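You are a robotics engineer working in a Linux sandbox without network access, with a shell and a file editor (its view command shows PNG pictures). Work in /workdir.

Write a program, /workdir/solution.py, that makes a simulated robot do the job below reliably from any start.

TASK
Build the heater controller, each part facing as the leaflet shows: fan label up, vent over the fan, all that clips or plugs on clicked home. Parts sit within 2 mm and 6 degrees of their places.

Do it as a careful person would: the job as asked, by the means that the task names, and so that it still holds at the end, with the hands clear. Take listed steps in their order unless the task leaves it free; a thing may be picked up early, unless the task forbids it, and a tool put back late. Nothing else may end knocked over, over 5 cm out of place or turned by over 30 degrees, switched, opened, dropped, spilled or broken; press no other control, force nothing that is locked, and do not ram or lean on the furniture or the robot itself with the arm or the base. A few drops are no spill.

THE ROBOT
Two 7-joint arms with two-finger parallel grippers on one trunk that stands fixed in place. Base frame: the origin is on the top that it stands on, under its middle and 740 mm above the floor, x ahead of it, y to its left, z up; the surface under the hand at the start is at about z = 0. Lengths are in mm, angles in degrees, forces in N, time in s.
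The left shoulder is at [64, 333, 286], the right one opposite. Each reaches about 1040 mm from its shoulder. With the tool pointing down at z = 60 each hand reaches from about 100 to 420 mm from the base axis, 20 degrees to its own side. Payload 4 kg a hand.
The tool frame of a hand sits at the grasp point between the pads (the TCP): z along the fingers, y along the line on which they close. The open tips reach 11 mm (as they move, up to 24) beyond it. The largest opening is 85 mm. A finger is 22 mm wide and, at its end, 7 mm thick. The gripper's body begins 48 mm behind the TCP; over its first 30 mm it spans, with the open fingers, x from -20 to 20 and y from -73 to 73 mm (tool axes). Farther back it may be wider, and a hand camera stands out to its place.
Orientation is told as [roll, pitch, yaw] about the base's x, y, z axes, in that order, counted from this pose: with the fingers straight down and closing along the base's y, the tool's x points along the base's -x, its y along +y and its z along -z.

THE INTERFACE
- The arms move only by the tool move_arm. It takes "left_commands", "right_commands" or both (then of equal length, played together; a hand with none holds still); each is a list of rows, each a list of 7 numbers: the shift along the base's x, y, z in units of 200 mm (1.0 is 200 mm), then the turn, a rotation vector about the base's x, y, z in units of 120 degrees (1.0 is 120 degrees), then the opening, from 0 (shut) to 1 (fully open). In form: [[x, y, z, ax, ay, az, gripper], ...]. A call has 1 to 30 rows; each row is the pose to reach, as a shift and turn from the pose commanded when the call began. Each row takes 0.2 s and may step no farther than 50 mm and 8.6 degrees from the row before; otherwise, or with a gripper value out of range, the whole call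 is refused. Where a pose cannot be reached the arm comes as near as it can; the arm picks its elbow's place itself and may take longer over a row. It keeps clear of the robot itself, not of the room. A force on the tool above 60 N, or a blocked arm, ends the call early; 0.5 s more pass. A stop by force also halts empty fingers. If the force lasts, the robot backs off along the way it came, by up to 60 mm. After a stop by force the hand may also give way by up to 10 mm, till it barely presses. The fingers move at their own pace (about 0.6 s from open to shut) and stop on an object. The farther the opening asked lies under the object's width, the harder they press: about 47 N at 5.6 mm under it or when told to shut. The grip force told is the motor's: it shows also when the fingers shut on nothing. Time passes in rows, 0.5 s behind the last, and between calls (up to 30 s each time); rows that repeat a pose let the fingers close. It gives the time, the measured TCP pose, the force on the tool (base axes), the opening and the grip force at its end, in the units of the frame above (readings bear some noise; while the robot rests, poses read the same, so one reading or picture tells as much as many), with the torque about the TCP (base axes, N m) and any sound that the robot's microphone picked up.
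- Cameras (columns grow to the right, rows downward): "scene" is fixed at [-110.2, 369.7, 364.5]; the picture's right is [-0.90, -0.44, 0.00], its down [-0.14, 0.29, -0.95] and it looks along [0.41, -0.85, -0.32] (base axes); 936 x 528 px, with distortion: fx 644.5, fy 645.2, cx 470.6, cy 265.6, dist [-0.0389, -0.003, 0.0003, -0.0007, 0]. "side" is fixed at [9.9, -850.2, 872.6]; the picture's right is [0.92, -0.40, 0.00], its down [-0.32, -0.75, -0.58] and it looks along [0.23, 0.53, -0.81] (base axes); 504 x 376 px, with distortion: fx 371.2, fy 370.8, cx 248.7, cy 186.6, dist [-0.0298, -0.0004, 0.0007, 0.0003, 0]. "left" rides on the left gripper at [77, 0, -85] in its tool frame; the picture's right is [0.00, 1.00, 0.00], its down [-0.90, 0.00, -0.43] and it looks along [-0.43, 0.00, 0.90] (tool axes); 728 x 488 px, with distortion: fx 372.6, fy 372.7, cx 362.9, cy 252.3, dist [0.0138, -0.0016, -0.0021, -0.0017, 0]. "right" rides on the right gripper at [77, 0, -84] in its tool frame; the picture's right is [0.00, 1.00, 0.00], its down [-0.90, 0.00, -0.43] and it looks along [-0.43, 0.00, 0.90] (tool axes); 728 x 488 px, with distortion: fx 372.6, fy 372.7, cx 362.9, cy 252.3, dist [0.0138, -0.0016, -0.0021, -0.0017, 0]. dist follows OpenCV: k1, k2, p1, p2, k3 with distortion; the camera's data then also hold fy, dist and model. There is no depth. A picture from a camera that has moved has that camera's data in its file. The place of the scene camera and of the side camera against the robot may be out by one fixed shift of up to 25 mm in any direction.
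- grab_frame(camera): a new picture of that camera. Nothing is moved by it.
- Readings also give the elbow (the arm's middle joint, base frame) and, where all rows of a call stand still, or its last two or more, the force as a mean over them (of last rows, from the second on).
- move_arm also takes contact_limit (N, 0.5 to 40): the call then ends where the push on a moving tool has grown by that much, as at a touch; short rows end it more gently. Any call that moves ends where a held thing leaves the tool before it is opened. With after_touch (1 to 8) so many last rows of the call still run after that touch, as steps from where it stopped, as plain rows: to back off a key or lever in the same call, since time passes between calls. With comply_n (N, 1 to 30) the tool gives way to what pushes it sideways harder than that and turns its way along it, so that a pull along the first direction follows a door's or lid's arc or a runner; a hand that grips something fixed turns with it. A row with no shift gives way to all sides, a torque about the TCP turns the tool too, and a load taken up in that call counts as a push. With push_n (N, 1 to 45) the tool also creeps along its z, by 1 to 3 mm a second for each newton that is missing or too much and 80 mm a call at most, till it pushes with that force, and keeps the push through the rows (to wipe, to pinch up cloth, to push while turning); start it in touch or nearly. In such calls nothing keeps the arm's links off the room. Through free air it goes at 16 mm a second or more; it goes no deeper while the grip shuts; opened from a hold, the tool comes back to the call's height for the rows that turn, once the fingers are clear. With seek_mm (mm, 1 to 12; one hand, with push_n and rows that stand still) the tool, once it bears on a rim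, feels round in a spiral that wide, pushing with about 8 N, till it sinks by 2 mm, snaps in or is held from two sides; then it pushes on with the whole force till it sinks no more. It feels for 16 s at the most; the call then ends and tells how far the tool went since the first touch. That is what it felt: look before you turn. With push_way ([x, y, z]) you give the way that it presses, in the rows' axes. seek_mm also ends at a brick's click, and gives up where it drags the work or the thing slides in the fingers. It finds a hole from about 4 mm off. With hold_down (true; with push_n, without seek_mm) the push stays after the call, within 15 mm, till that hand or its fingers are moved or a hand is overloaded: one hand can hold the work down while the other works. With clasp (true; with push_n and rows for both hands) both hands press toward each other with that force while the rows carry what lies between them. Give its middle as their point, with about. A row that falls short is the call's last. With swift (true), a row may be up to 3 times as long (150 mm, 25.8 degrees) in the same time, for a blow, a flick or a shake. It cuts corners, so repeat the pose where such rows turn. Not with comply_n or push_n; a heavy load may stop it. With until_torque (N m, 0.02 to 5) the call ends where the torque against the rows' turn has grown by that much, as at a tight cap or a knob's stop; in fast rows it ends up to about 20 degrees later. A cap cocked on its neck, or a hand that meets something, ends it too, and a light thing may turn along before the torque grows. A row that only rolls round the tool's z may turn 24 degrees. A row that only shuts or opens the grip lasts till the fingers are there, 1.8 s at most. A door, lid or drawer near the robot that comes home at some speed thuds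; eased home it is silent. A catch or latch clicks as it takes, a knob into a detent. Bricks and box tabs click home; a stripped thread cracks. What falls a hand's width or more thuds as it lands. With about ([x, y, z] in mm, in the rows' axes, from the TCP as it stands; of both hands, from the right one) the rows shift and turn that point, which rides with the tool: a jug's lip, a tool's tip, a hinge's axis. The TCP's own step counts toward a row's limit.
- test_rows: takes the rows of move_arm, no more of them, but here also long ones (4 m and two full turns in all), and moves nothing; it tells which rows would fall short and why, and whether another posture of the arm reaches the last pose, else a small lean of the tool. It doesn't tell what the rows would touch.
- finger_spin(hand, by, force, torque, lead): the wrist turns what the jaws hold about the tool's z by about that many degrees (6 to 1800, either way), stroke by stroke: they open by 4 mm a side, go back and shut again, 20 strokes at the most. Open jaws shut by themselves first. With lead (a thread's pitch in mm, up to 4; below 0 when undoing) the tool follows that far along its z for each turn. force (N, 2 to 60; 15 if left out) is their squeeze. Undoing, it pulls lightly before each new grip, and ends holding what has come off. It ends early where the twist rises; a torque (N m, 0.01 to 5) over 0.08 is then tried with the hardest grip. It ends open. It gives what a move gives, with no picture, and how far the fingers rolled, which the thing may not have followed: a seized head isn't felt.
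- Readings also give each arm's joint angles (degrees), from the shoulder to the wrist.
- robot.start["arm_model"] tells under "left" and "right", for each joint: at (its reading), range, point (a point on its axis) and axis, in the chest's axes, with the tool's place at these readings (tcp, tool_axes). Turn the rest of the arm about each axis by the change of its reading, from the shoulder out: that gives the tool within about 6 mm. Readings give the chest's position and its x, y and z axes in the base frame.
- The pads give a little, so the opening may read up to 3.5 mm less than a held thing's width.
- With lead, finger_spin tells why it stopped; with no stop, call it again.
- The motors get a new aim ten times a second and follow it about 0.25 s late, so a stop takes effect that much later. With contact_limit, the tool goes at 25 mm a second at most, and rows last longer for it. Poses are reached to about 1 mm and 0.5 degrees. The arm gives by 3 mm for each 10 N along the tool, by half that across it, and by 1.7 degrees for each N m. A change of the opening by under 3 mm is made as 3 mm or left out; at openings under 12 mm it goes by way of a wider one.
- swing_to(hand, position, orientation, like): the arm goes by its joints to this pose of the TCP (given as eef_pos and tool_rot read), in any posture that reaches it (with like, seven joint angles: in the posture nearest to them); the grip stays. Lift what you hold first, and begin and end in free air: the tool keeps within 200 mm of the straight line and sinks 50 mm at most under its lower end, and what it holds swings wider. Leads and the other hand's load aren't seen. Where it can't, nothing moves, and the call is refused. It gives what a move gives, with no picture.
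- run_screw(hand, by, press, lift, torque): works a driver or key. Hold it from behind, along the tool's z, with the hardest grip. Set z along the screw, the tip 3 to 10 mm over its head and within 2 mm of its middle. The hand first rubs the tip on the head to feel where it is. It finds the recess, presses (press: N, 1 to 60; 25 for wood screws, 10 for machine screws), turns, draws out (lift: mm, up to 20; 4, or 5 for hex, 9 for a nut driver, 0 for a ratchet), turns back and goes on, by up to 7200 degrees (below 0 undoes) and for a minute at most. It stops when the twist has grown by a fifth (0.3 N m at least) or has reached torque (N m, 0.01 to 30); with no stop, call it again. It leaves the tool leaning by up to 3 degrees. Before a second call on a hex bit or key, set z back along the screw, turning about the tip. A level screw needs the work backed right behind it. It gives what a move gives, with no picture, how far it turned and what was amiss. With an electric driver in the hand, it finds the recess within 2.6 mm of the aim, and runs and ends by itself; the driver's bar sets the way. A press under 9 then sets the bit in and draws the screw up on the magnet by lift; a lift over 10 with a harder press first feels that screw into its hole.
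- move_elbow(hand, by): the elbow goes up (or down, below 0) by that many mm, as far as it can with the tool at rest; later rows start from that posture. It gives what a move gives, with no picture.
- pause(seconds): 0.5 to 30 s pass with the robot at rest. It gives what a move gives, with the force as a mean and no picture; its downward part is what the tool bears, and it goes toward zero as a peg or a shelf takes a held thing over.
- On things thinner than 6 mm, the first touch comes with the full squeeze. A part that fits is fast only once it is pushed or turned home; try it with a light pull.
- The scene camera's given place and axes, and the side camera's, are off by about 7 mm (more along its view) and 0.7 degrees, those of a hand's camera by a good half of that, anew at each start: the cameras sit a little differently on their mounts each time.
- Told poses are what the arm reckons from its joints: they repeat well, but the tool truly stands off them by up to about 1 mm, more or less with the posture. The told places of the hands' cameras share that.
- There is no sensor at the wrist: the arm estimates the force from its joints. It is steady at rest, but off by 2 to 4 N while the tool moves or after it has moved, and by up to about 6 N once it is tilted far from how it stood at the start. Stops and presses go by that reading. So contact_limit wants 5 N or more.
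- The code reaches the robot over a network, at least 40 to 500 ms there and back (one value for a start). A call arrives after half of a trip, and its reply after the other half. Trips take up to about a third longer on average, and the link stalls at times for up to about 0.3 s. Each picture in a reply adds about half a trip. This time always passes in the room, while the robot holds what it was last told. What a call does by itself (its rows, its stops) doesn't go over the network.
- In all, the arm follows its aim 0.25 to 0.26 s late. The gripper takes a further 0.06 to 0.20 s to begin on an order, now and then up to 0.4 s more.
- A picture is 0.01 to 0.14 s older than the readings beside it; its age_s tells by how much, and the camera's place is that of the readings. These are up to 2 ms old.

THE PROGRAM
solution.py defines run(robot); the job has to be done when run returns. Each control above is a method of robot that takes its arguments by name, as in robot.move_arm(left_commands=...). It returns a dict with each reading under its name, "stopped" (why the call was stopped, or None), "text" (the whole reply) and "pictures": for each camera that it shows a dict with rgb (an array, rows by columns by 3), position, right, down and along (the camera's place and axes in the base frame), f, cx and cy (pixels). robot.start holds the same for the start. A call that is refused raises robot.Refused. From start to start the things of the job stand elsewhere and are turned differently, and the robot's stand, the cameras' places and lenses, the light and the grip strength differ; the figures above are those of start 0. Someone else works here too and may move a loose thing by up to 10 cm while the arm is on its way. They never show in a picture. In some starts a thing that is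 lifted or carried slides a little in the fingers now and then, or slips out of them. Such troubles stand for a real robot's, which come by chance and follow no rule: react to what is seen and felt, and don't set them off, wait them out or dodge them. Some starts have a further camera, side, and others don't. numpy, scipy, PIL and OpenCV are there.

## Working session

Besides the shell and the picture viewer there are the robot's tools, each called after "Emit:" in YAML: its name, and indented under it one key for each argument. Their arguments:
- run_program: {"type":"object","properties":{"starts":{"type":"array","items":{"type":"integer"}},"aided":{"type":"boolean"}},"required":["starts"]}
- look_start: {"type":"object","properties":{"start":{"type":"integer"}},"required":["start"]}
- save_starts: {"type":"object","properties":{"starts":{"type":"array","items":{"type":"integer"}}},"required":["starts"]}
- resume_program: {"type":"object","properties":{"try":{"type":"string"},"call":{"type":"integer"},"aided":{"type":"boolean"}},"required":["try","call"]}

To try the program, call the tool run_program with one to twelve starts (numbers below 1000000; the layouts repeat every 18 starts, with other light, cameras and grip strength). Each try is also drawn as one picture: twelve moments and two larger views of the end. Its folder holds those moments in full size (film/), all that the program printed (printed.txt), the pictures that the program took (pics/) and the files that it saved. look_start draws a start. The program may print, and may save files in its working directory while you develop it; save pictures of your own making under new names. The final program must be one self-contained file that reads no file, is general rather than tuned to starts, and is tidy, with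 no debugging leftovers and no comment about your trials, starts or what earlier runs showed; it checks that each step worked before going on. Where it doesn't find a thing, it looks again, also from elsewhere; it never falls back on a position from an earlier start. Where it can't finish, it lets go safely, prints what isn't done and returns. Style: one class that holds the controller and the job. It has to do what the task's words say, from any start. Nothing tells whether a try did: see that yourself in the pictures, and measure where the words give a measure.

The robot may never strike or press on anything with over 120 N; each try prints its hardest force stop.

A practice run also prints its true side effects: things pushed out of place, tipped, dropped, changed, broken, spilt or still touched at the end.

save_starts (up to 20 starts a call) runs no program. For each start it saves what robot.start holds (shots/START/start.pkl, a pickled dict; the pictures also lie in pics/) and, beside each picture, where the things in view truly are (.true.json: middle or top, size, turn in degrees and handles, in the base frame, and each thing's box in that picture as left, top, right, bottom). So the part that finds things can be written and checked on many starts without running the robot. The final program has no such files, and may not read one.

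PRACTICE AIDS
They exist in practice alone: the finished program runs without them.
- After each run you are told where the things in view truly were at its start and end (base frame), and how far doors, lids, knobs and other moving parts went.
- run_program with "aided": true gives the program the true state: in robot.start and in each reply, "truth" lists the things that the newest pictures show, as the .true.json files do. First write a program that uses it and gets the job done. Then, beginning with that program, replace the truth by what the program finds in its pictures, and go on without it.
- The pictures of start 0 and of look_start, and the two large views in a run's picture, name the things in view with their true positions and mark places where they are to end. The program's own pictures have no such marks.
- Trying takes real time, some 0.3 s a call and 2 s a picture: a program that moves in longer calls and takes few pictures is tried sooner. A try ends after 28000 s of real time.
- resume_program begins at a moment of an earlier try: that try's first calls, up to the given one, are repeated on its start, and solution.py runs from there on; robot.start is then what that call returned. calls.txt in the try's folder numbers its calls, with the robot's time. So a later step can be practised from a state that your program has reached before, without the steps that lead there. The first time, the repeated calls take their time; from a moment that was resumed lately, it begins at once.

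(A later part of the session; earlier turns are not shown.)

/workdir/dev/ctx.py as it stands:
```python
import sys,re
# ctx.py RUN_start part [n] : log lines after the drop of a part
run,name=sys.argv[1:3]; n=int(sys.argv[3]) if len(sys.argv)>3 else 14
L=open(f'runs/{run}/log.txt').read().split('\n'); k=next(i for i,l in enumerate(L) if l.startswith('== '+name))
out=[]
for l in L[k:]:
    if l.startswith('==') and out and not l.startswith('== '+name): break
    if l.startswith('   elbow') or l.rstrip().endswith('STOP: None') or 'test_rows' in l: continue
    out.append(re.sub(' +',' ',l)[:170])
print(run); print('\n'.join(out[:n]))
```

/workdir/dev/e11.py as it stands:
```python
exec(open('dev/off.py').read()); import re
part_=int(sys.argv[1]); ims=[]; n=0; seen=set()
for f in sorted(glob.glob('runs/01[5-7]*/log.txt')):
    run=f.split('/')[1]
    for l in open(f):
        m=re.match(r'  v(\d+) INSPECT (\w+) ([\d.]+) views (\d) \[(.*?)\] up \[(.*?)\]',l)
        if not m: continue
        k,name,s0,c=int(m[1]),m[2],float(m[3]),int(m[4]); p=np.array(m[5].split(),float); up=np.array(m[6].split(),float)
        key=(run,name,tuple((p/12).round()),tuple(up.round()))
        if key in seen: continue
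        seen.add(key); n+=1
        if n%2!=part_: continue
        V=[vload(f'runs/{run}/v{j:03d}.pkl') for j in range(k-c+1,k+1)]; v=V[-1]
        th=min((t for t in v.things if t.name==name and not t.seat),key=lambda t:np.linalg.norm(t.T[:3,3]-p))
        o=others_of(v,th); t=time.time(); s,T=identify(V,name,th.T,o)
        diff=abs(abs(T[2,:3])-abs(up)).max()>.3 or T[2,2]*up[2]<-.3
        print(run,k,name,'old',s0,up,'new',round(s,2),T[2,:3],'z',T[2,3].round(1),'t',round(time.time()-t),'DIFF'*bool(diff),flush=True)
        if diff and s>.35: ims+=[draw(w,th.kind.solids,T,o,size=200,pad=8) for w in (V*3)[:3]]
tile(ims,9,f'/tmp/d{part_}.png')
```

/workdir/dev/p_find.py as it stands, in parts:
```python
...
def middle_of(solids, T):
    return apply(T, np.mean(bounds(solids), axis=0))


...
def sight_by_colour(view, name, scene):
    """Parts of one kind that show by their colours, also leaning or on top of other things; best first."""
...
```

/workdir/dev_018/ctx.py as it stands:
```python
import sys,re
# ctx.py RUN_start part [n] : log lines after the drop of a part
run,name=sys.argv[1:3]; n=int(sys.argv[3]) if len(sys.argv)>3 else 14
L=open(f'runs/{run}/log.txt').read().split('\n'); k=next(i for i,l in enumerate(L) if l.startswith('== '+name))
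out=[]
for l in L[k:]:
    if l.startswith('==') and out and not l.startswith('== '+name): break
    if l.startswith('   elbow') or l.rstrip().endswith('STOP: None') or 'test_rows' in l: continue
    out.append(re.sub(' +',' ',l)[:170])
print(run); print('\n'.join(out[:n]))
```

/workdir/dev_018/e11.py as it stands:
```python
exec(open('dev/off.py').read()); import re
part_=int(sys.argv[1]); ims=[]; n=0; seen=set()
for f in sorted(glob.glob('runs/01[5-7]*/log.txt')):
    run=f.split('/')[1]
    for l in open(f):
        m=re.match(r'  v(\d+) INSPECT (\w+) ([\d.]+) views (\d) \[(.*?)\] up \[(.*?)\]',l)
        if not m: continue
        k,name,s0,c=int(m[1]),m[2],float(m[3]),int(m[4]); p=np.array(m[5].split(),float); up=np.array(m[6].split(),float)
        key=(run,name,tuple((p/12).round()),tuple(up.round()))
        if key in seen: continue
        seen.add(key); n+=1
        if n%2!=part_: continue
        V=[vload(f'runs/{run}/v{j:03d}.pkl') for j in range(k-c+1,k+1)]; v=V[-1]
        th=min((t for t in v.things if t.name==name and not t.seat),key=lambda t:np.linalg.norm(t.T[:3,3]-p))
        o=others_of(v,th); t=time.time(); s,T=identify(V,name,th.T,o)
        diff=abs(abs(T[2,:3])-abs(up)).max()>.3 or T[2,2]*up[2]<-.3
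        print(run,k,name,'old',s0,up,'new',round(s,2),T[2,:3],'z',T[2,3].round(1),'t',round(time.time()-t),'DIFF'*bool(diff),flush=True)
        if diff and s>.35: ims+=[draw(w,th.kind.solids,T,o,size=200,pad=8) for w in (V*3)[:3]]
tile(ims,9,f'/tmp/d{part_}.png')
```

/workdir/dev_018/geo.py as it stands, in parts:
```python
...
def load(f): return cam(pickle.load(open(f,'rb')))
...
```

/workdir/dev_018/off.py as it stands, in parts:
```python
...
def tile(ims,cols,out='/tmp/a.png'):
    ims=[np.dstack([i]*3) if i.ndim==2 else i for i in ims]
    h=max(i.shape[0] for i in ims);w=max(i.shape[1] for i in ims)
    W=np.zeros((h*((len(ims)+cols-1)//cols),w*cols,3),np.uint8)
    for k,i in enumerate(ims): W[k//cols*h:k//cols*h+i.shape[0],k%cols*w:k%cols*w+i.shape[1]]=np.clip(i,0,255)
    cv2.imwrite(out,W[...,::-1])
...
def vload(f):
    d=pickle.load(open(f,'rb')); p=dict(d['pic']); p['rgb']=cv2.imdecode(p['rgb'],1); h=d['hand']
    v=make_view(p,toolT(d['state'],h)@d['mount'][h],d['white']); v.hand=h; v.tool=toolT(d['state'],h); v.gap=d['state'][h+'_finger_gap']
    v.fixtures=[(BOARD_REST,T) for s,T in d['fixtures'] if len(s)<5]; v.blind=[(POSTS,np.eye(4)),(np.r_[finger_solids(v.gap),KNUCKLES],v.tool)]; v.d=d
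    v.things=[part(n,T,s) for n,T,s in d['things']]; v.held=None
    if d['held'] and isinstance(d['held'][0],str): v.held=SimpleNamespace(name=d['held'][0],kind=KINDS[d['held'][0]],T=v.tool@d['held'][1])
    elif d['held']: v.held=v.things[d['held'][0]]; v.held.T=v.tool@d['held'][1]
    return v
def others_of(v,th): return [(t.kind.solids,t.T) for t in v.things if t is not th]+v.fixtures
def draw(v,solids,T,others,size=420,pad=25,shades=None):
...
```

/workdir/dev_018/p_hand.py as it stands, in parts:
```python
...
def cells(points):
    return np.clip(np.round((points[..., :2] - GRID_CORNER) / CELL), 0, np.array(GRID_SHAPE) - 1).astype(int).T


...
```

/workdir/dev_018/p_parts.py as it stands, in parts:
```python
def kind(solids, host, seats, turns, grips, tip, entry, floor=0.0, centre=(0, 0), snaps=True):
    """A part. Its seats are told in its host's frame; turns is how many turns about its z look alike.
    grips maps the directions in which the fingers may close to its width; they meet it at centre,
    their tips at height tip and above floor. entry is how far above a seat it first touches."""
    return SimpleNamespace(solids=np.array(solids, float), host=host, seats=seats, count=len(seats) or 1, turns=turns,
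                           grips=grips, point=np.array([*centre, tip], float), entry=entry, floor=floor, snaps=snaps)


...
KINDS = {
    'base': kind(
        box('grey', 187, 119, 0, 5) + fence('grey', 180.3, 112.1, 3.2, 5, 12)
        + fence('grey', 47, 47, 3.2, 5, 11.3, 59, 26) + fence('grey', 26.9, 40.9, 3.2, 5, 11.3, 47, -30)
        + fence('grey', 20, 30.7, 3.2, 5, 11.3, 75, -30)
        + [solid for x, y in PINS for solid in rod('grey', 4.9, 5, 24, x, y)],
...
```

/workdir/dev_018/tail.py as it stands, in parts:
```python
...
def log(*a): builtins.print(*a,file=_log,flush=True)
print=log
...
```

View /tmp/a.png

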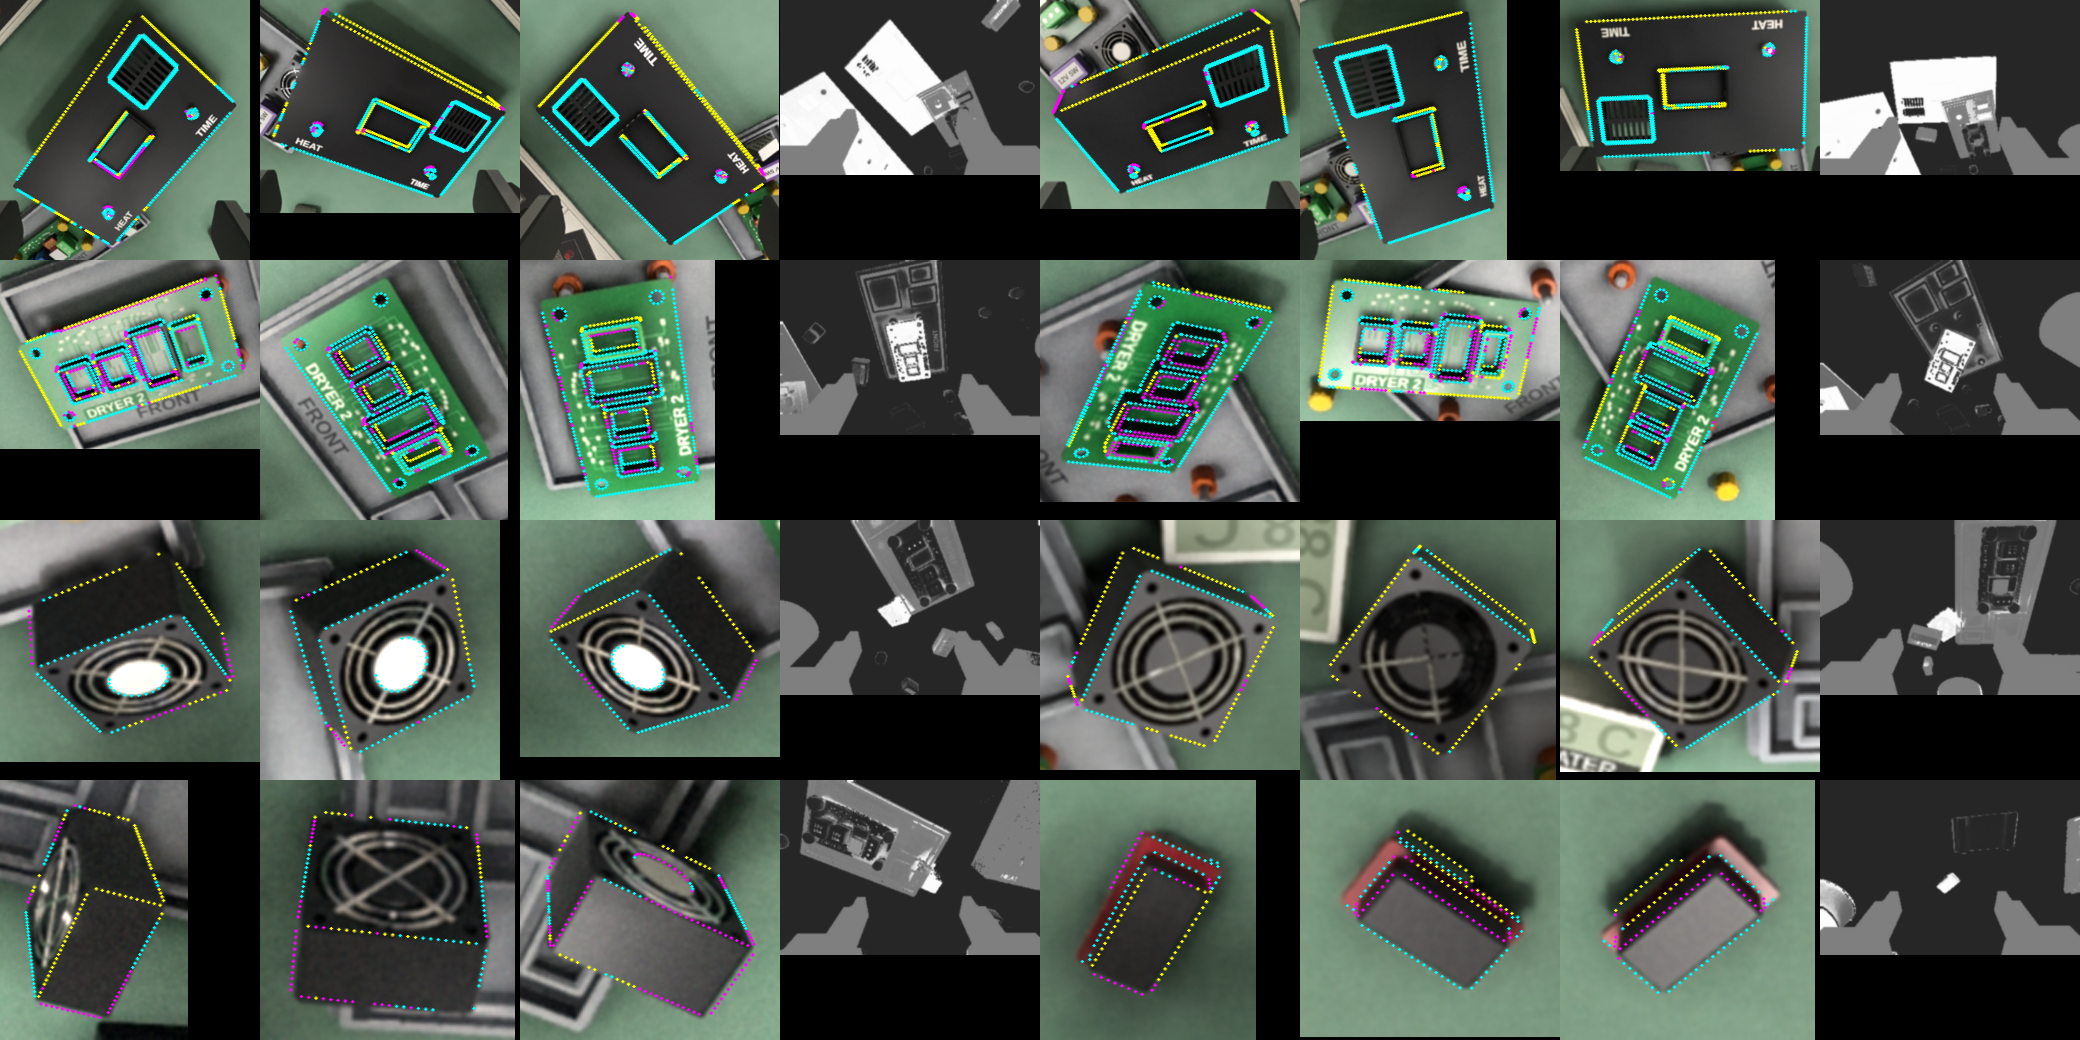

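```bash
cd /workdir && (OMP_NUM_THREADS=1 python3 dev/e11.py 0 > /tmp/e11_0.txt 2>&1; OMP_NUM_THREADS=1 python3 dev/e11.py 1 > /tmp/e11_1.txt 2>&1) &
cd /workdir && cat > dev/e15.py <<'EOF'
exec(open('dev/off.py').read()); import re
# first views after each drop: is the dropped part sighted?
ims=[]
for f in sorted(glob.glob('runs/01[5-8]*/log.txt')):
    run=f.split('/')[1]; L=open(f).read().split('\n'); name=None; last=0; pend=None
    for l in L:
        m=re.match(r'== (\w+)',l)
        if m: name=m[1]; pend=None
        m=re.match(r'  v(\d+) ',l)
        if 'left the tool' in l: pend=last
        if m:
            last=int(m[1])
            if pend is not None and ('NOTICED' in l or 'INSPECT' in l):
                sc=float(l.split()[3])
                if last>pend+1 or sc<0.55:
                    v=vload(f'runs/{run}/v{pend+1:03d}.pkl'); o=others_of(v,None); t=time.time()
                    found=sight_by_colour(v,name,o)
                    print(run,pend+1,name,'| log:',l.strip()[:60],'| now',[(round(x.score,2),middle_of(x.kind.solids,x.T).round().tolist()) for x in found],round(time.time()-t,1),flush=True)
                    ims.append(draw(v,found[0].kind.solids,found[0].T,o,size=200,pad=20) if found else cv2.resize(v.rgb,(200,134)))
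                pend=None
tile(ims,9)
EOF
OMP_NUM_THREADS=1 python3 dev/e15.py
```

```text
015_start11 10 spacer | log: v10 NOTICED spacer 0.49 [ 299. -443.   11.] up [1. 0. 0.] | now [(np.float64(0.67), [301.0, -435.0, 21.0])] 1.8
015_start11 34 board | log: v35 NOTICED board 0.44 [ 358. -289.   13.] up [0. 0. 1.] | now [(np.float64(0.54), [358.0, -289.0, 19.0]), (np.float64(0.54), [358.0, -289.0, 19.0]), (np.float64(0.54), [358.0, -289.0, 19.0])] 5.2
015_start13 85 board | log: v125 NOTICED board 0.32 [345.  52.  52.] up [-1.  0.  0.] | now [(np.float64(0.27), [341.0, -238.0, 17.0])] 9.4
015_start13 560 clip | log: v561 NOTICED clip 0.54 [ 340. -176.    0.] up [0. 0. 1.] | now [(np.float64(0.34), [338.0, -179.0, 17.0])] 1.8
015_start15 29 board | log: v30 NOTICED board 0.44 [ 358. -347.    0.] up [0. 0. 1.] | now [(np.float64(0.58), [361.0, -348.0, 13.0]), (np.float64(0.28), [361.0, -351.0, 16.0])] 6.2
015_start15 235 radio | log: v235 NOTICED radio 0.44 [ 319. -226.    0.] up [0. 0. 1.] | now [(np.float64(0.31), [319.0, -226.0, 7.0])] 1.8
015_start15 253 fan | log: v255 NOTICED fan 0.67 [ 145. -492.    0.] up [0. 0. 1.] | now [(np.float64(0.62), [144.0, -489.0, 8.0])] 2.5
015_start15 266 sensor | log: v267 NOTICED sensor 0.43 [390. 205.  12.] up [0. 1. 0.] | now [] 1.9
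015_start2 30 spacer | log: v30 NOTICED spacer 0.52 [ 12. 167.   6.] up [1. 0. 0.] | now [(np.float64(0.35), [19.0, 177.0, 21.0])] 1.6
015_start2 38 board | log: v40 NOTICED board 0.40 [320. 204.   9.] up [-0.  0. -1.] | now [(np.float64(0.33), [340.0, 217.0, 17.0]), (np.float64(0.32), [340.0, 217.0, 17.0]), (np.float64(0.31), [340.0, 218.0, 16.0]), (np.float64(0.3), [339.0, 217.0, 13.0]), (np.float64(0.28), [339.0, 217.0, 15.0])] 9.2
016_start20 12 spacer | log: v12 NOTICED spacer 0.52 [537. 162.   6.] up [1. 0. 0.] | now [(np.float64(0.43), [539.0, 165.0, 9.0])] 5.5
017_start41 65 sensor | log: v66 NOTICED sensor 0.72 [ 320. -585.   12.] up [0. 1. 0.] | now [(np.float64(0.72), [309.0, -585.0, 20.0])] 0.8
018_start24 22 board | log: v24 NOTICED board 0.63 [ 376. -245.   13.] up [0. 0. 1.] | now [] 5.0
018_start24 29 board | log: v29 NOTICED board 0.46 [ 406. -337.   13.] up [0. 0. 1.] | now [(np.float64(0.6), [404.0, -335.0, 12.0]), (np.float64(0.59), [405.0, -336.0, 13.0])] 5.3
018_start24 78 fan | log: v78 NOTICED fan 0.32 [ 292. -567.    0.] up [0. 0. 1.] | now [(np.float64(0.28), [289.0, -569.0, 15.0])] 1.8
018_start24 102 hood | log: v102 NOTICED hood 0.40 [ 381. -547.    0.] up [0. 0. 1.] | now [(np.float64(0.68), [388.0, -554.0, 38.0])] 2.1
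018_start28 38 board | log: v38 NOTICED board 0.40 [ 379. -164.   12.] up [0. 0. 1.] | now [(np.float64(0.32), [386.0, -162.0, 29.0]), (np.float64(0.31), [385.0, -162.0, 28.0]), (np.float64(0.31), [380.0, -163.0, 17.0])] 11.7
018_start28 69 radio | log: v69 NOTICED radio 0.53 [353. -63.  17.] up [-0.  0. -1.] | now [(np.float64(0.35), [353.0, -63.0, 12.0])] 1.8
018_start28 119 fan | log: v123 NOTICED fan 0.34 [ 386. -353.   25.] up [1. 0. 0.] | now [(np.float64(0.47), [259.0, -397.0, 22.0])] 1.0
018_start28 333 hood | log: v336 NOTICED hood 0.34 [ 342. -469.    0.] up [0. 0. 1.] | now [(np.float64(0.65), [361.0, -480.0, 45.0]), (np.float64(0.64), [361.0, -480.0, 46.0])] 3.2
018_start29 27 board | log: v29 NOTICED board 0.42 [ 332. -351.   13.] up [0. 0. 1.] | now [] 3.4
018_start30 22 board | log: v22 NOTICED board 0.43 [210.  71.  13.] up [0. 0. 1.] | now [(np.float64(0.32), [210.0, 73.0, 24.0]), (np.float64(0.32), [210.0, 73.0, 23.0]), (np.float64(0.32), [210.0, 73.0, 24.0])] 5.5
018_start30 75 fan | log: v75 NOTICED fan 0.50 [ 260. -109.    0.] up [0. 0. 1.] | now [(np.float64(0.28), [261.0, -111.0, 21.0])] 1.0
018_start31 22 board | log: v22 NOTICED board 0.39 [ 264. -387.    5.] up [0. 0. 1.] | now [(np.float64(0.57), [269.0, -378.0, 23.0])] 6.6
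018_start32 23 board | log: v25 NOTICED board 0.66 [ 331. -394.   13.] up [0. 0. 1.] | now [] 2.7
018_start32 70 fan | log: v71 NOTICED fan 0.75 [ 299. -564.    0.] up [0. 0. 1.] | now [(np.float64(0.26), [298.0, -564.0, 17.0])] 0.8
018_start32 91 hood | log: v94 NOTICED hood 0.40 [ 369. -553.    0.] up [0. 0. 1.] | now [(np.float64(0.61), [379.0, -552.0, 37.0])] 2.0
018_start35 22 board | log: v22 NOTICED board 0.37 [387. 179.  13.] up [0. 0. 1.] | now [(np.float64(0.49), [390.0, 180.0, 23.0]), (np.float64(0.49), [390.0, 180.0, 23.0]), (np.float64(0.47), [390.0, 180.0, 23.0]), (np.float64(0.47), [390.0, 180.0, 23.0])] 7.7
018_start35 54 radio | log: v54 NOTICED radio 0.50 [323. 305.   0.] up [0. 0. 1.] | now [] 1.9
018_start35 67 fan | log: v89 NOTICED fan 0.44 [229. 102.  25.] up [-0.  0. -1.] | now [(np.float64(0.65), [249.0, 78.0, 32.0]), (np.float64(0.65), [249.0, 78.0, 32.0])] 1.9
018_start35 224 hood | log: v224 NOTICED hood 0.40 [296.  82.  11.] up [0. 0. 1.] | now [(np.float64(0.58), [294.0, 84.0, 43.0])] 3.2
018_start56 30 board | log: v30 NOTICED board 0.46 [231. 137.  13.] up [0. 0. 1.] | now [(np.float64(0.35), [236.0, 140.0, 29.0]), (np.float64(0.34), [235.0, 140.0, 29.0]), (np.float64(0.34), [236.0, 140.0, 30.0])] 8.9
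018_start56 86 fan | log: v88 NOTICED fan 0.30 [131. 141.  20.] up [-0.  0. -1.] | now [(np.float64(0.53), [130.0, 141.0, 23.0])] 1.1
```

View /tmp/a.png

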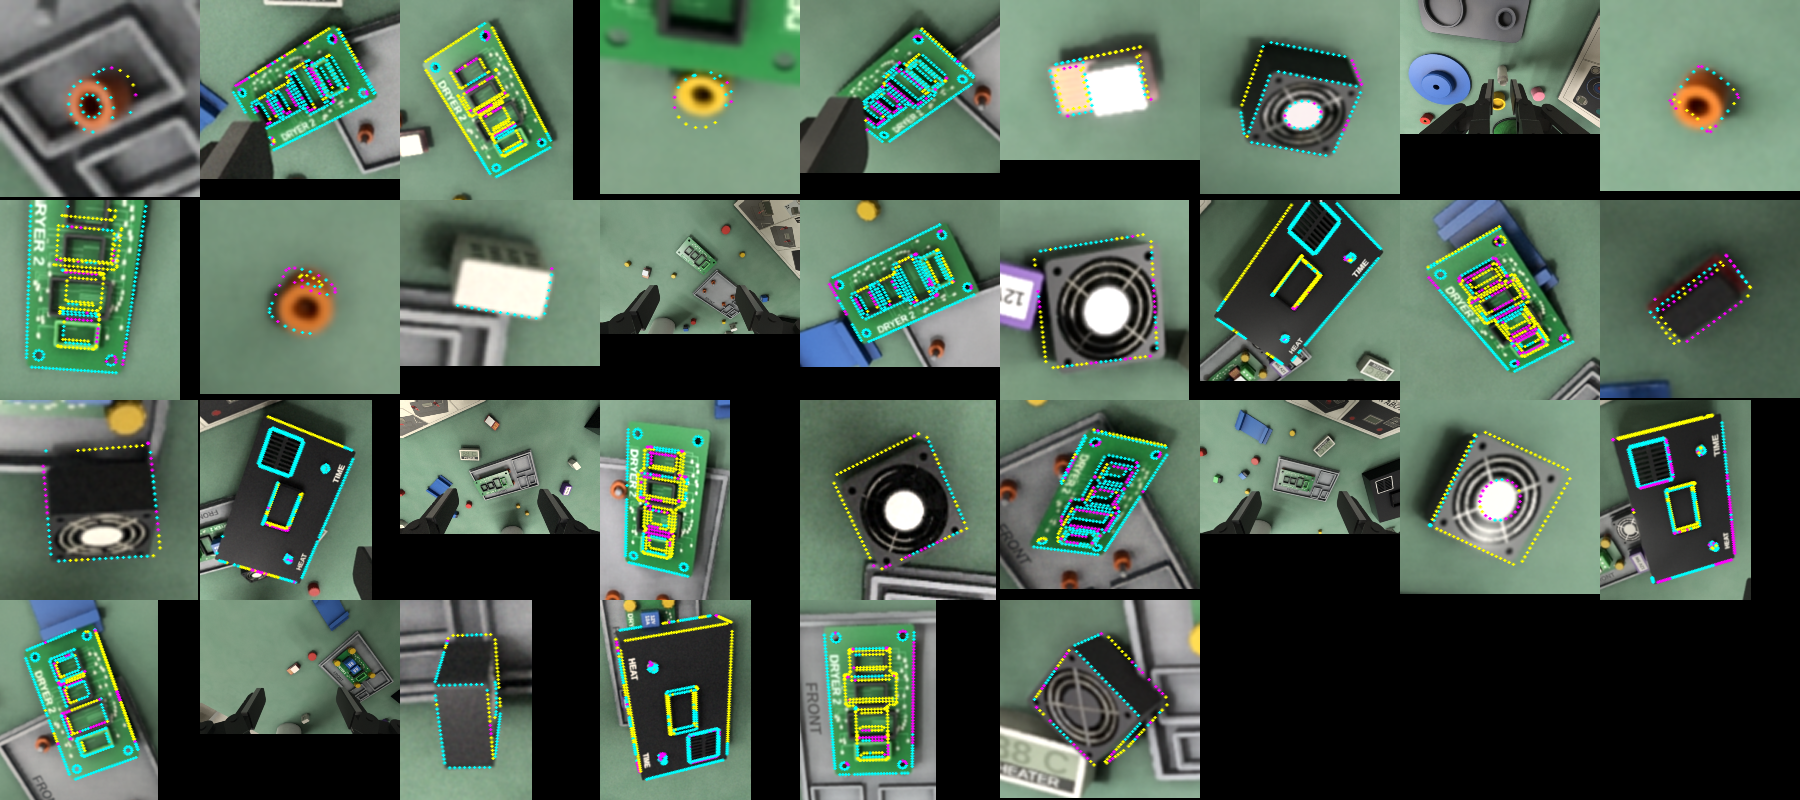

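```bash
cd /workdir && cat > dev/e16.py <<'EOF'
exec(open('dev/off.py').read()); import re
ims=[]; rng=np.random.default_rng(1)
F=[f for r in ('017_start45','017_start34','017_start18','017_start19','017_start22') for f in sorted(glob.glob(f'runs/{r}/v*.pkl'))[8:]]
for f in rng.choice(F,30,replace=False):
    v=vload(f)
    if v.held: continue
    o=others_of(v,None); ground,on=pickle.load(open(f.rsplit('/',1)[0]+'/ground.pkl','rb'))
    for name in list(KINDS)[1:]:
        t=time.time(); found=sight_by_colour(v,name,o)
        for x in found[:1]:
            i,j=cells(x.T[:3,3]); foreign=ground[i,j]>0 or not on[i//4,j//4]
            print(f,name,round(x.score,2),middle_of(x.kind.solids,x.T).round(),'foreign'*bool(foreign),round(time.time()-t,1),flush=True)
            if x.score>(.52 if foreign else .3): ims.append(draw(v,x.kind.solids,x.T,o,size=200,pad=20))
tile(ims,9)
EOF
OMP_NUM_THREADS=1 timeout 560 python3 dev/e16.py
```

```text
runs/017_start45/v064.pkl relay 0.27 [ 277. -480.   16.]  1.2
runs/017_start45/v064.pkl radio 0.34 [-132. -544.   13.] foreign 1.3
runs/017_start45/v064.pkl plug 0.44 [ 280. -471.   16.]  1.2
runs/017_start45/v064.pkl sensor 0.39 [-122. -548.   16.]  1.3
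runs/017_start45/v064.pkl power 0.31 [-126. -546.   17.] foreign 1.2
runs/017_start45/v064.pkl display 0.44 [-123. -566.   24.]  1.2
runs/017_start19/v032.pkl relay 0.57 [326. 158.  13.] foreign 0.6
runs/017_start19/v032.pkl radio 0.28 [257.   9.  15.] foreign 0.7
runs/017_start19/v032.pkl fan 0.26 [411.  19.  46.] foreign 0.6
runs/017_start19/v032.pkl sensor 0.41 [261.   5.  21.] foreign 1.3
runs/017_start45/v021.pkl board 0.59 [ 374. -189.   17.]  2.5
runs/017_start45/v021.pkl plug 0.34 [ 369. -227.   35.]  1.9
runs/017_start34/v042.pkl radio 0.34 [287. -37.  39.]  0.7
runs/017_start34/v042.pkl display 0.46 [297. -33.  36.]  0.7
runs/017_start34/v053.pkl relay 0.56 [358. 225.  22.]  0.7
runs/017_start34/v053.pkl plug 0.34 [387. 469.  20.] foreign 0.7
runs/017_start18/v020.pkl sensor 0.7 [ 436. -469.   14.]  0.7
runs/017_start18/v041.pkl radio 0.31 [ 378. -452.   17.]  1.3
runs/017_start18/v041.pkl sensor 0.3 [ 370. -447.   34.]  1.4
runs/017_start45/v070.pkl display 0.42 [ 486. -587.   22.] foreign 1.2
runs/017_start18/v025.pkl clip 0.57 [ 311. -212.    6.]  0.4
runs/017_start18/v025.pkl display 0.33 [ 531. -309.   34.] foreign 0.6
runs/017_start45/v023.pkl sensor 0.47 [ 394. -505.   29.]  0.8
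runs/017_start34/v069.pkl radio 0.29 [324. -20.  28.]  1.2
runs/017_start34/v069.pkl fan 0.33 [326. -18.  22.]  1.2
runs/017_start34/v071.pkl fan 0.31 [ 391. -222.   55.]  1.2
runs/017_start19/v066.pkl fan 0.45 [ 240. -489.   42.]  1.3<string>:170: RuntimeWarning: invalid value encountered in matmul
```

View /tmp/a.png

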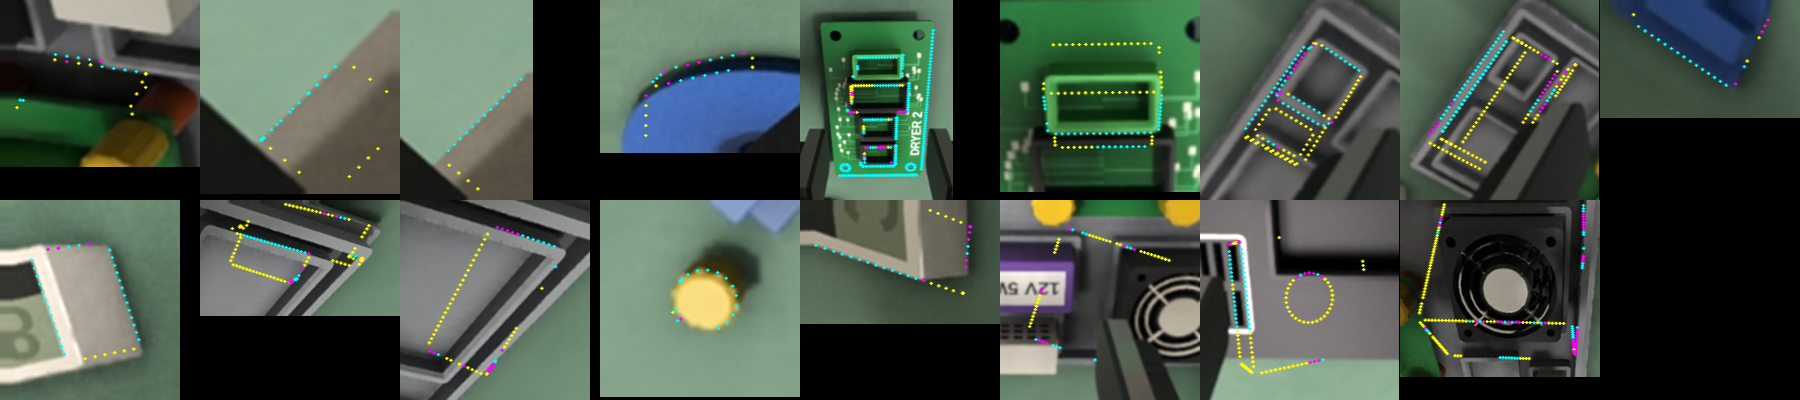

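```bash
cd /workdir && sleep 200; cat /tmp/e11_0.txt /tmp/e11_1.txt | cut -c1-150
```

```text
015_start11 38 board old 0.55 [ 0.15 -0.3   0.94] new 0.55 [ 0.15 -0.3   0.94] z 16.1 t 9 
015_start11 100 clip old 0.71 [0. 0. 1.] new 0.71 [0. 0. 1.] z 0.0 t 7 
015_start11 106 clip old 0.71 [0. 0. 1.] new 0.71 [-0. -0.  1.] z 0.0 t 7 
015_start11 325 clip old 0.66 [-1.  0.  0.] new 0.66 [1. 0. 0.] z 6.5 t 7 
015_start13 32 spacer old 0.58 [-1.  0.  0.] new 0.58 [1. 0. 0.] z 6.0 t 5 
015_start13 38 spacer old 0.57 [ 1.  0. -0.] new 0.57 [ 1.  0. -0.] z 6.0 t 5 
015_start13 287 board old 0.04 [ 0.25 -0.96 -0.09] new 0.03 [0.21 0.42 0.88] z 30.9 t 8 DIFF
015_start13 569 clip old 0.67 [ 0. -0.  1.] new 0.67 [ 0. -0.  1.] z 0.0 t 7 
015_start13 581 clip old 0.63 [ 0.  0. -1.] new 0.51 [ 0.  0. -1.] z 11.5 t 7 
015_start15 33 board old 0.48 [ 0.15 -0.01  0.99] new 0.48 [ 0.15 -0.01  0.99] z 7.8 t 9 
015_start15 45 clip old 0.59 [-1.  0.  0.] new 0.57 [ 1.  0. -0.] z 6.5 t 7 
015_start15 223 relay old 0.6 [0. 0. 1.] new 0.66 [-0. -0.  1.] z 0.0 t 9 
015_start15 246 plug old 0.61 [-1.  0.  0.] new 0.61 [-1.  0.  0.] z 6.0 t 8 
015_start15 264 sensor old 0.59 [0. 0. 1.] new 0.59 [0. 0. 1.] z 0.0 t 11 
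015_start15 274 sensor old 0.2 [-0.21 -0.98  0.04] new 0.24 [-0.05  0.21  0.98] z 10.0 t 13 DIFF
015_start15 282 sensor old 0.14 [-0. -1.  0.] new 0.14 [-0. -1.  0.] z 12.0 t 11 
015_start15 307 sensor old 0.14 [ 0.23 -0.21 -0.95] new 0.22 [-0.08 -0.95 -0.3 ] z 28.8 t 13 DIFF
015_start15 339 sensor old 0.13 [ 0.2  -0.14  0.97] new 0.25 [-0.09  0.95 -0.31] z 29.9 t 11 DIFF
015_start15 368 sensor old 0.16 [ 0.2  -0.98  0.01] new 0.2 [-0.13  0.01  0.99] z 9.1 t 9 DIFF
015_start15 387 sensor old 0.08 [-0.06 -0.95  0.31] new 0.22 [ 0.22  0.19 -0.96] z 32.9 t 9 DIFF
015_start15 440 sensor old 0.08 [ 0.02 -1.    0.05] new 0.23 [ 0.03  0.16 -0.99] z 35.2 t 7 DIFF
015_start15 480 sensor old 0.18 [0. 1. 0.] new 0.18 [0. 1. 0.] z 12.0 t 8 
015_start15 493 sensor old 0.11 [ 0.19 -0.25 -0.95] new 0.22 [-0.08  0.96  0.26] z 23.0 t 7 DIFF
015_start15 510 sensor old 0.19 [-0.06 -0.97 -0.23] new 0.24 [0.08 0.31 0.95] z 13.6 t 8 DIFF
015_start15 522 sensor old 0.15 [-0.  1.  0.] new 0.19 [ 0.  0. -1.] z 24.0 t 7 DIFF
015_start15 575 sensor old 0.18 [0. 1. 0.] new 0.23 [-0.06  0.32 -0.95] z 33.8 t 10 DIFF
015_start2 13 spacer old 0.72 [ 0.  0. -1.] new 0.72 [0. 0. 1.] z 0.1 t 3 DIFF
015_start2 43 board old 0.31 [-0. -0. -1.] new 0.58 [-0.14  0.01  0.99] z 7.1 t 5 DIFF
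016_start17 16 spacer old 0.7 [0. 0. 1.] new 0.7 [0. 0. 1.] z 0.1 t 4 
016_start20 15 spacer old 0.59 [0. 0. 1.] new 0.59 [0. 0. 1.] z 0.1 t 3 
016_start20 77 plug old 0.56 [-0.  0.  1.] new 0.56 [ 0. -0.  1.] z 0.0 t 5 
016_start25 75 hood old 0.75 [-0. -0.  1.] new 0.75 [-0. -0.  1.] z 0.0 t 4 
016_start26 61 plug old 0.64 [0. 0. 1.] new 0.67 [0. 0. 1.] z 0.0 t 5 
016_start33 18 spacer old 0.71 [0. 0. 1.] new 0.71 [0. 0. 1.] z 0.1 t 3 
017_start18 56 relay old 0.57 [0. 0. 1.] new 0.71 [1. 0. 0.] z 8.0 t 5 DIFF
017_start18 73 relay old 0.58 [ 0. -0.  1.] new 0.73 [-1.  0.  0.] z 8.0 t 5 DIFF
017_start18 95 relay old 0.7 [-1.  0.  0.] new 0.7 [-1.  0.  0.] z 8.0 t 5 
017_start19 13 spacer old 0.73 [0. 0. 1.] new 0.73 [0. 0. 1.] z 0.1 t 4 
017_start22 65 fan old 0.64 [0. 0. 1.] new 0.64 [0. 0. 1.] z 0.0 t 4 
017_start34 76 hood old 0.73 [-0.  0.  1.] new 0.73 [-0.  0.  1.] z 0.0 t 4 
017_start34 88 hood old 0.71 [0. 0. 1.] new 0.71 [0. 0. 1.] z 0.0 t 4 
017_start38 29 spacer old 0.65 [ 0. -0.  1.] new 0.65 [ 0. -0.  1.] z 0.1 t 4 
017_start38 82 sensor old 0.62 [-1.  0.  0.] new 0.65 [ 1. -0.  0.] z 6.6 t 7 
017_start41 19 spacer old 0.65 [0. 0. 1.] new 0.65 [0. 0. 1.] z 0.1 t 3 
015_start11 13 spacer old 0.61 [ 0.45 -0.3  -0.84] new 0.61 [ 0.53 -0.    0.85] z 8.4 t 4 DIFF
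015_start11 97 clip old 0.69 [0. 0. 1.] new 0.69 [0. 0. 1.] z 0.0 t 3 
015_start11 103 clip old 0.71 [0. 0. 1.] new 0.73 [-0.  0.  1.] z 0.0 t 4 
015_start11 320 clip old 0.71 [0. 0. 1.] new 0.71 [0. 0. 1.] z 0.0 t 5 
015_start13 13 spacer old 0.62 [ 0. -0. -1.] new 0.68 [0. 0. 1.] z 0.1 t 3 DIFF
015_start13 35 spacer old 0.59 [1. 0. 0.] new 0.59 [1. 0. 0.] z 6.0 t 3 
015_start13 128 board old 0.04 [-0.99  0.08  0.14] new 0.04 [-0.48  0.18  0.86] z 46.3 t 5 DIFF
015_start13 564 clip old 0.67 [0. 0. 1.] new 0.49 [ 0.  0. -1.] z 11.5 t 5 DIFF
015_start13 578 hood old 0.01 [ 0. -1.  0.] new 0.01 [ 0.66 -0.06  0.75] z 89.7 t 5 DIFF
015_start15 13 spacer old 0.64 [-1.  0.  0.] new 0.64 [1. 0. 0.] z 6.0 t 4 
015_start15 40 clip old 0.67 [0. 0. 1.] new 0.68 [ 0. -0.  1.] z 0.1 t 4 
015_start15 53 clip old 0.65 [0. 0. 1.] new 0.67 [-0.  0.  1.] z 0.0 t 4 
015_start15 238 radio old 0.55 [0. 0. 1.] new 0.55 [0. 0. 1.] z 0.0 t 9 
015_start15 258 fan old 0.59 [0. 0. 1.] new 0.62 [-0.  0.  1.] z 0.0 t 4 
015_start15 270 sensor old 0.18 [ 0. -1. -0.] new 0.24 [-0.08  0.2   0.98] z 10.8 t 8 DIFF
015_start15 278 sensor old 0.21 [-0.   -0.99 -0.16] new 0.18 [-0. -0. -1.] z 24.0 t 7 DIFF
015_start15 296 sensor old 0.1 [-0.1  -0.49  0.87] new 0.21 [ 0.25  0.18 -0.95] z 32.0 t 8 DIFF
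015_start15 320 sensor old 0.15 [ 0. -1. -0.] new 0.21 [ 0.09  0.97 -0.22] z 23.5 t 9 
015_start15 364 sensor old 0.15 [-0.21 -0.98 -0.03] new 0.22 [-0.12 -0.97  0.21] z 21.3 t 9 
015_start15 374 sensor old 0.14 [ 0.08 -0.06  0.99] new 0.18 [ 0.  0. -1.] z 24.0 t 9 DIFF
015_start15 431 sensor old 0.17 [-0. -1.  0.] new 0.17 [-0. -1.  0.] z 12.0 t 8 
015_start15 459 sensor old 0.18 [-0.21 -0.98  0.05] new 0.15 [-0. -1.  0.] z 12.0 t 8 
015_start15 487 sensor old 0.07 [ 0. -0.  1.] new 0.25 [-0.13 -0.97 -0.19] z 22.8 t 9 DIFF
015_start15 504 sensor old 0.18 [ 0.81 -0.3  -0.5 ] new 0.25 [-0.83  0.11 -0.55] z 18.4 t 7 
015_start15 514 sensor old 0.2 [0. 1. 0.] new 0.24 [0.09 0.21 0.97] z 12.1 t 8 DIFF
015_start15 570 sensor old 0.14 [ 0.11  0.92 -0.37] new 0.22 [-0.06  0.2   0.98] z 10.8 t 9 DIFF
015_start15 637 sensor old 0.06 [-0.21 -0.   -0.98] new 0.25 [-0.03 -0.99 -0.14] z 26.2 t 9 DIFF
015_start2 33 spacer old 0.6 [0. 0. 1.] new 0.65 [0. 0. 1.] z 0.1 t 3 
016_start16 59 plug old 0.6 [0. 0. 1.] new 0.6 [0. 0. 1.] z 0.0 t 5 
016_start20 10 spacer old 0.55 [0. 0. 1.] new 0.55 [0. 0. 1.] z 0.1 t 3 
016_start20 71 plug old 0.53 [ 0. -0.  1.] new 0.53 [ 0. -0.  1.] z 0.0 t 5 
016_start23 34 clip old 0.67 [ 0.1 -0.   1. ] new 0.67 [0.1 0.  1. ] z 16.8 t 6 
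016_start26 22 spacer old 0.7 [0. 0. 1.] new 0.73 [0.02 0.   1.  ] z 4.9 t 4 
016_start27 60 plug old 0.65 [0. 0. 1.] new 0.65 [0. 0. 1.] z 0.0 t 5 
017_start18 28 clip old 0.74 [0. 0. 1.] new 0.74 [0. 0. 1.] z 0.0 t 5 
017_start18 62 relay old 0.56 [-0. -0.  1.] new 0.72 [-1.  0.  0.] z 8.0 t 6 DIFF
017_start18 78 relay old 0.55 [ 0. -0.  1.] new 0.71 [-1.  0.  0.] z 8.0 t 6 DIFF
```

```bash
cd /workdir && python3 dev/ctx.py 018_start28 radio 40 | cut -c1-220; python3 dev/ctx.py 018_start35 display 60 | cut -c1-200
```

```text
018_start28
== radio #656 t=887.7 real=1132
 PLAN #657 radio right dir=270 tilt=57 cost=9.8 stage roll 0 [ 62. -73. 33.] -> [265. -65. 33.]
 v67 refit radio s=0.59 d [-0.16 -0.43 0. ] -9.47 z 0.0
 PLAN #667 radio right dir=270 tilt=51 cost=8.6 stage roll 0 [ 60. -76. 34.] -> [263. -64. 34.]
 v68 refit radio s=0.57 d [-0.32 0.15 0. ] -0.45 z 0.0
 #684 t=929.7 {} [263.0, -64.3, 103.7] F [-2.8, 0.3, 1.4] gap 29.4 STOP: None thud 
 INJECT left the tool row 10/13 [263. -64. 104.]
 TROUBLE injected
 v69 NOTICED radio 0.53 [353. -63. 17.] up [-0. 0. -1.]
 v72 INSPECT radio 0.49 views 3 [354. -63. 17.] up [ 0. 0. -1.] was [-0. 0. -1.]
 PLAN #705 radio right dir=90 tilt=-45 cost=12.9 stage roll 90 [366. -53. 26.] -> [308. -53. 26.]
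 v73 refit radio s=0.49 d [-0.26 -0.22 0. ] -0.11 z 17.0
 #712 t=965.7 {'contact_limit': 15} [368.3, -55.4, 34.9] F [-0.5, 1.3, 0.9] gap 26.0 STOP: stopped in row 2 (right hand): the force on the tool changed by as much as was 
 TROUBLE the right arm was stopped: stopped in row 2 (right hand): the force on the tool changed by as much as was asked; the commanded pose now lies on the row's line, a
 PLAN #718 radio left dir=90 tilt=-45 cost=13.4 stage roll 90 [365. -53. 26.] -> [ 292. -144. 26.]
 v74 refit radio s=0.56 d [-2.41 3.89 0. ] 0.44 z 17.0
 #725 t=992.0 {'contact_limit': 15} [365.1, -52.2, 36.3] F [3.7, -0.6, 3.1] gap 24.8 STOP: stopped in row 3 (left hand): the force on the tool changed by as much as was a
 TROUBLE the left arm was stopped: stopped in row 3 (left hand): the force on the tool changed by as much as was asked; the commanded pose now lies on the row's line, as 
 PLAN #728 radio left dir=270 tilt=-45 cost=12.9 stage roll 90 [336. -61. 26.] -> [318. -63. 26.]
 v75 refit radio s=0.61 d [-0.83 3.89 0. ] 0.09 z 17.0
 TROUBLE the left arm fell short
 PLAN #739 radio left dir=90 tilt=45 cost=13.3 stage roll -90 [335. -57. 26.] -> [ 295. -142. 26.]
 v76 refit radio s=0.09 d [7.13 6.26 0. ] 9.27 z 17.0
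 v77 NOTICED radio 0.55 [356. -42. 17.] up [-0. 0. -1.]
 v80 INSPECT radio 0.51 views 3 [356. -41. 17.] up [-0. 0. -1.] was [-0. 0. -1.]
 PLAN #764 radio left dir=90 tilt=45 cost=13.3 stage roll -90 [341. -45. 26.] -> [ 313. -106. 26.]
 v81 refit radio s=0.56 d [0.41 0.13 0. ] -0.01 z 17.0
 #771 t=1062.4 {'contact_limit': 15} [343.8, -46.3, 35.1] F [4.7, 0.8, 4.7] gap 26.4 STOP: stopped in row 2 (left hand): the force on the tool changed by as much as was a
 TROUBLE the left arm was stopped: stopped in row 2 (left hand): the force on the tool changed by as much as was asked; the commanded pose now lies on the row's line, as 
 PLAN #778 radio left dir=90 tilt=0 cost=16.0 stage roll 0 [354. -37. 31.] -> [ 307. -119. 31.]
 v82 refit radio s=0.50 d [-2.34 4.57 0. ] -0.75 z 17.0
 TROUBLE the left arm fell short
 PLAN #787 radio left dir=90 tilt=-45 cost=12.9 stage roll 90 [364. -25. 26.] -> [ 275. -149. 26.]
 v83 refit radio s=0.56 d [-6.68 7.2 0. ] 0.03 z 17.0
 PLAN #793 radio left dir=90 tilt=-45 cost=12.9 stage roll 90 [357. -17. 26.] -> [ 275. -149. 26.]
 v84 refit radio s=0.54 d [0.04 0.22 0. ] -0.34 z 17.0
 #799 t=1085.4 {'contact_limit': 15} [358.9, -19.2, 35.4] F [5.4, -2.9, 3.0] gap 26.4 STOP: stopped in row 3 (left hand): the force on the tool changed by as much as was 
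 TROUBLE the left arm was stopped: stopped in row 3 (left hand): the force on the tool changed by as much as was asked; the commanded pose now lies on the row's line, as 
 PLAN #801 radio left dir=270 tilt=-45 cost=12.9 stage roll 90 [333. -32. 26.] -> [312. -81. 26.]
 v85 refit radio s=0.61 d [-1.67 5.68 0. ] -1.02 z 17.0
018_start35
== display #1771 t=2893.9 real=3491
 PLAN #1772 display right dir=180 tilt=0 cost=0.2 direct spin 0 [371. -28. 32.] -> [309. 132. 80.]
 v253 refit display s=0.66 d [0.24 0.34 0. ] -0.04 z 0.0
 INJECT left the tool row 5/8 [309. 132. 118.]
 TROUBLE injected
 v254 NOTICED display 0.65 [394. 25. 19.] up [-0. 0. -1.]
 v257 INSPECT display 0.60 views 3 [395. 25. 19.] up [-0. -0. -1.] was [-0. 0. -1.]
 PLAN #1806 display right dir=0 tilt=6 cost=15.2 stage roll 0 [393. 25. 30.] -> [228. -40. 30.]
 v258 refit display s=0.71 d [ 0.96 -0.35 0. ] 0.0 z 19.12
 v259 staged display slide=0.9 q=0.40 gap 49.9
 push 4.3:1 2.0:-1 1.8:3 1.8:14(-2,-4) | left [-0.45 0.85 2.5 ] [-0. 1. -0.]
 PLAN #1830 display right dir=270 tilt=0 cost=15.2 stage roll 0 [230. -39. 32.] -> [230. -40. 32.]
 v260 refit display s=0.63 d [-0.65 1.1 0. ] -0.09 z 19.12
 v261 staged display slide=-0.2 q=0.53 gap 28.1
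 push 4.1:-1 2.1:-1 0.5:0 0.4:7 | left [-0.25 0.25 0.5 ] [ 1. -1. -0.]
 PLAN #1855 display right dir=180 tilt=-45 cost=12.2 stage roll 90 [220. -29. 24.] -> [193. 3. 28.]
 v262 refit display s=0.69 d [-0.17 -0.68 0. ] -0.57 z 19.12
 v262 NOTICED fan 0.53 [218. 52. 20.] up [-0. 0. -1.]
 PLAN #1860 display right dir=180 tilt=-45 cost=12.2 stage roll 90 [220. -29. 24.] -> [240. -37. 28.]
 v263 refit display s=0.57 d [-1.11 0.9 0. ] -0.8 z 19.12
 v264 staged display slide=0.4 q=0.55 gap 50.5
 push 5.2:-1 2.6:0 1.3:3 1.2:8 | left [-0.03 0.16 1.38] [1. 1. 2.]
 v267 INSPECT display 0.50 views 3 [244. -61. 14.] up [-0. -1. -0.] was [-0. 1. 0.]
 PLAN #1896 display right dir=180 tilt=0 cost=10.4 stage roll 0 [242. -51. 31.] -> [241. -52. 31.]
 v268 refit display s=0.60 d [ 0.3 -0.44 0. ] 0.13 z 14.0
 v269 staged display slide=0.7 q=0.30 gap 49.9
 push 5.1:1 2.8:1 0.3:2 -0.0:5 | left [ 0.33 0.77 -0.11] [ 2. -2. 0.]
 PLAN #1920 display left dir=180 tilt=45 cost=8.0 stage roll -90 [228. -56. 29.] -> [ 178. -135. 25.]
 v270 refit display s=0.66 d [0.47 0.44 0. ] -0.3 z 14.0
 v271 staged display slide=0.2 q=0.40 gap 49.9
 push 4.5:-1 2.4:1 0.2:0 -1.0:3 -1.0:8 | left [ 0.4 -0.25 -1.04] [-1. 1. 1.]
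 v274 INSPECT display 0.58 views 3 [ 171. -148. 19.] up [ 0. 0. -1.] was [-0. 0. 1.]
 PLAN #1963 display left dir=180 tilt=45 cost=12.5 stage roll -90 [ 178. -135. 24.] -> [205. -63. 28.]
 v275 refit display s=0.63 d [-0.01 0.07 0. ] -0.07 z 19.12
 #1978 t=3216.4 {} [198.1, -82.9, 85.2] F [1.3, -1.4, 1.3] gap 49.9 STOP: None ('SHORT', [110.9, 44.5, 41.9, 101.3, 169.0, -49.5, -99.6])
 TROUBLE the left arm fell short
 v276 staged display slide=0.4 q=0.79 gap 49.9
 push 5.3:1 3.4:2 1.1:1 0.6:4 0.5:8 | left [0.64 0.47 0.58] [1. 0. 1.]
 UNTWIST left [59.6, 71.8, 68.9, 92.5, 157.3, -64.1, -94.4] [1.3, 16.2, 1.8, 79.6, -0.3, 84.2, 0.4]
 v279 INSPECT display 0.59 views 3 [497. 336. 14.] up [-0. 1. 0.] was [ 0. -1. 0.]
 PLAN #2029 display left dir=180 tilt=-45 cost=7.2 stage roll 90 [493. 361. 29.] -> [495. 335. 25.]
 v280 refit display s=0.61 d [-0.47 0.3 0. ] -1.14 z 14.0
 v281 staged display slide=0.1 q=0.57 gap 50.5
 push 5.8:1 3.5:1 1.7:2 1.4:8 | left [0.26 0.12 1.56] [-1. 0. 4.]
 v284 INSPECT display 0.72 views 3 [506. 345. 0.] up [0. 0. 1.] was [0. 0. 1.]
 PLAN #2079 display left dir=90 tilt=0 cost=1.0 direct spin 0 [506. 345. 34.] -> [309. 132. 83.]
 v285 refit display s=0.75 d [0.22 0.26 0. ] -0.08 z 0.0
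 v286 held display slide=0.0 q=0.71 gap 28.1
 v286 refit assembly s=0.62 d [-0.02 0.31 -1.22] 0.08 z 0.17
 v286 refit hood s=0.58 d [-0. 0. 0.] -0.0 z 5.17
 push [-0.15 -0.29] 8.4:2 7.6:4 6.2:8 5.5:11 4.7:15 3.9:20 0.6:17<snap> | left [-0.25 0.01 0.63] [ 0. -3. 2.]
 v287 refit assembly s=0.83 d [ 0.07 -0.07 0.25] -0.04 z 0.42
 v287 seated display q=0.89 a=0.84 [-0.08 -0.06 0. ] -0.2
```

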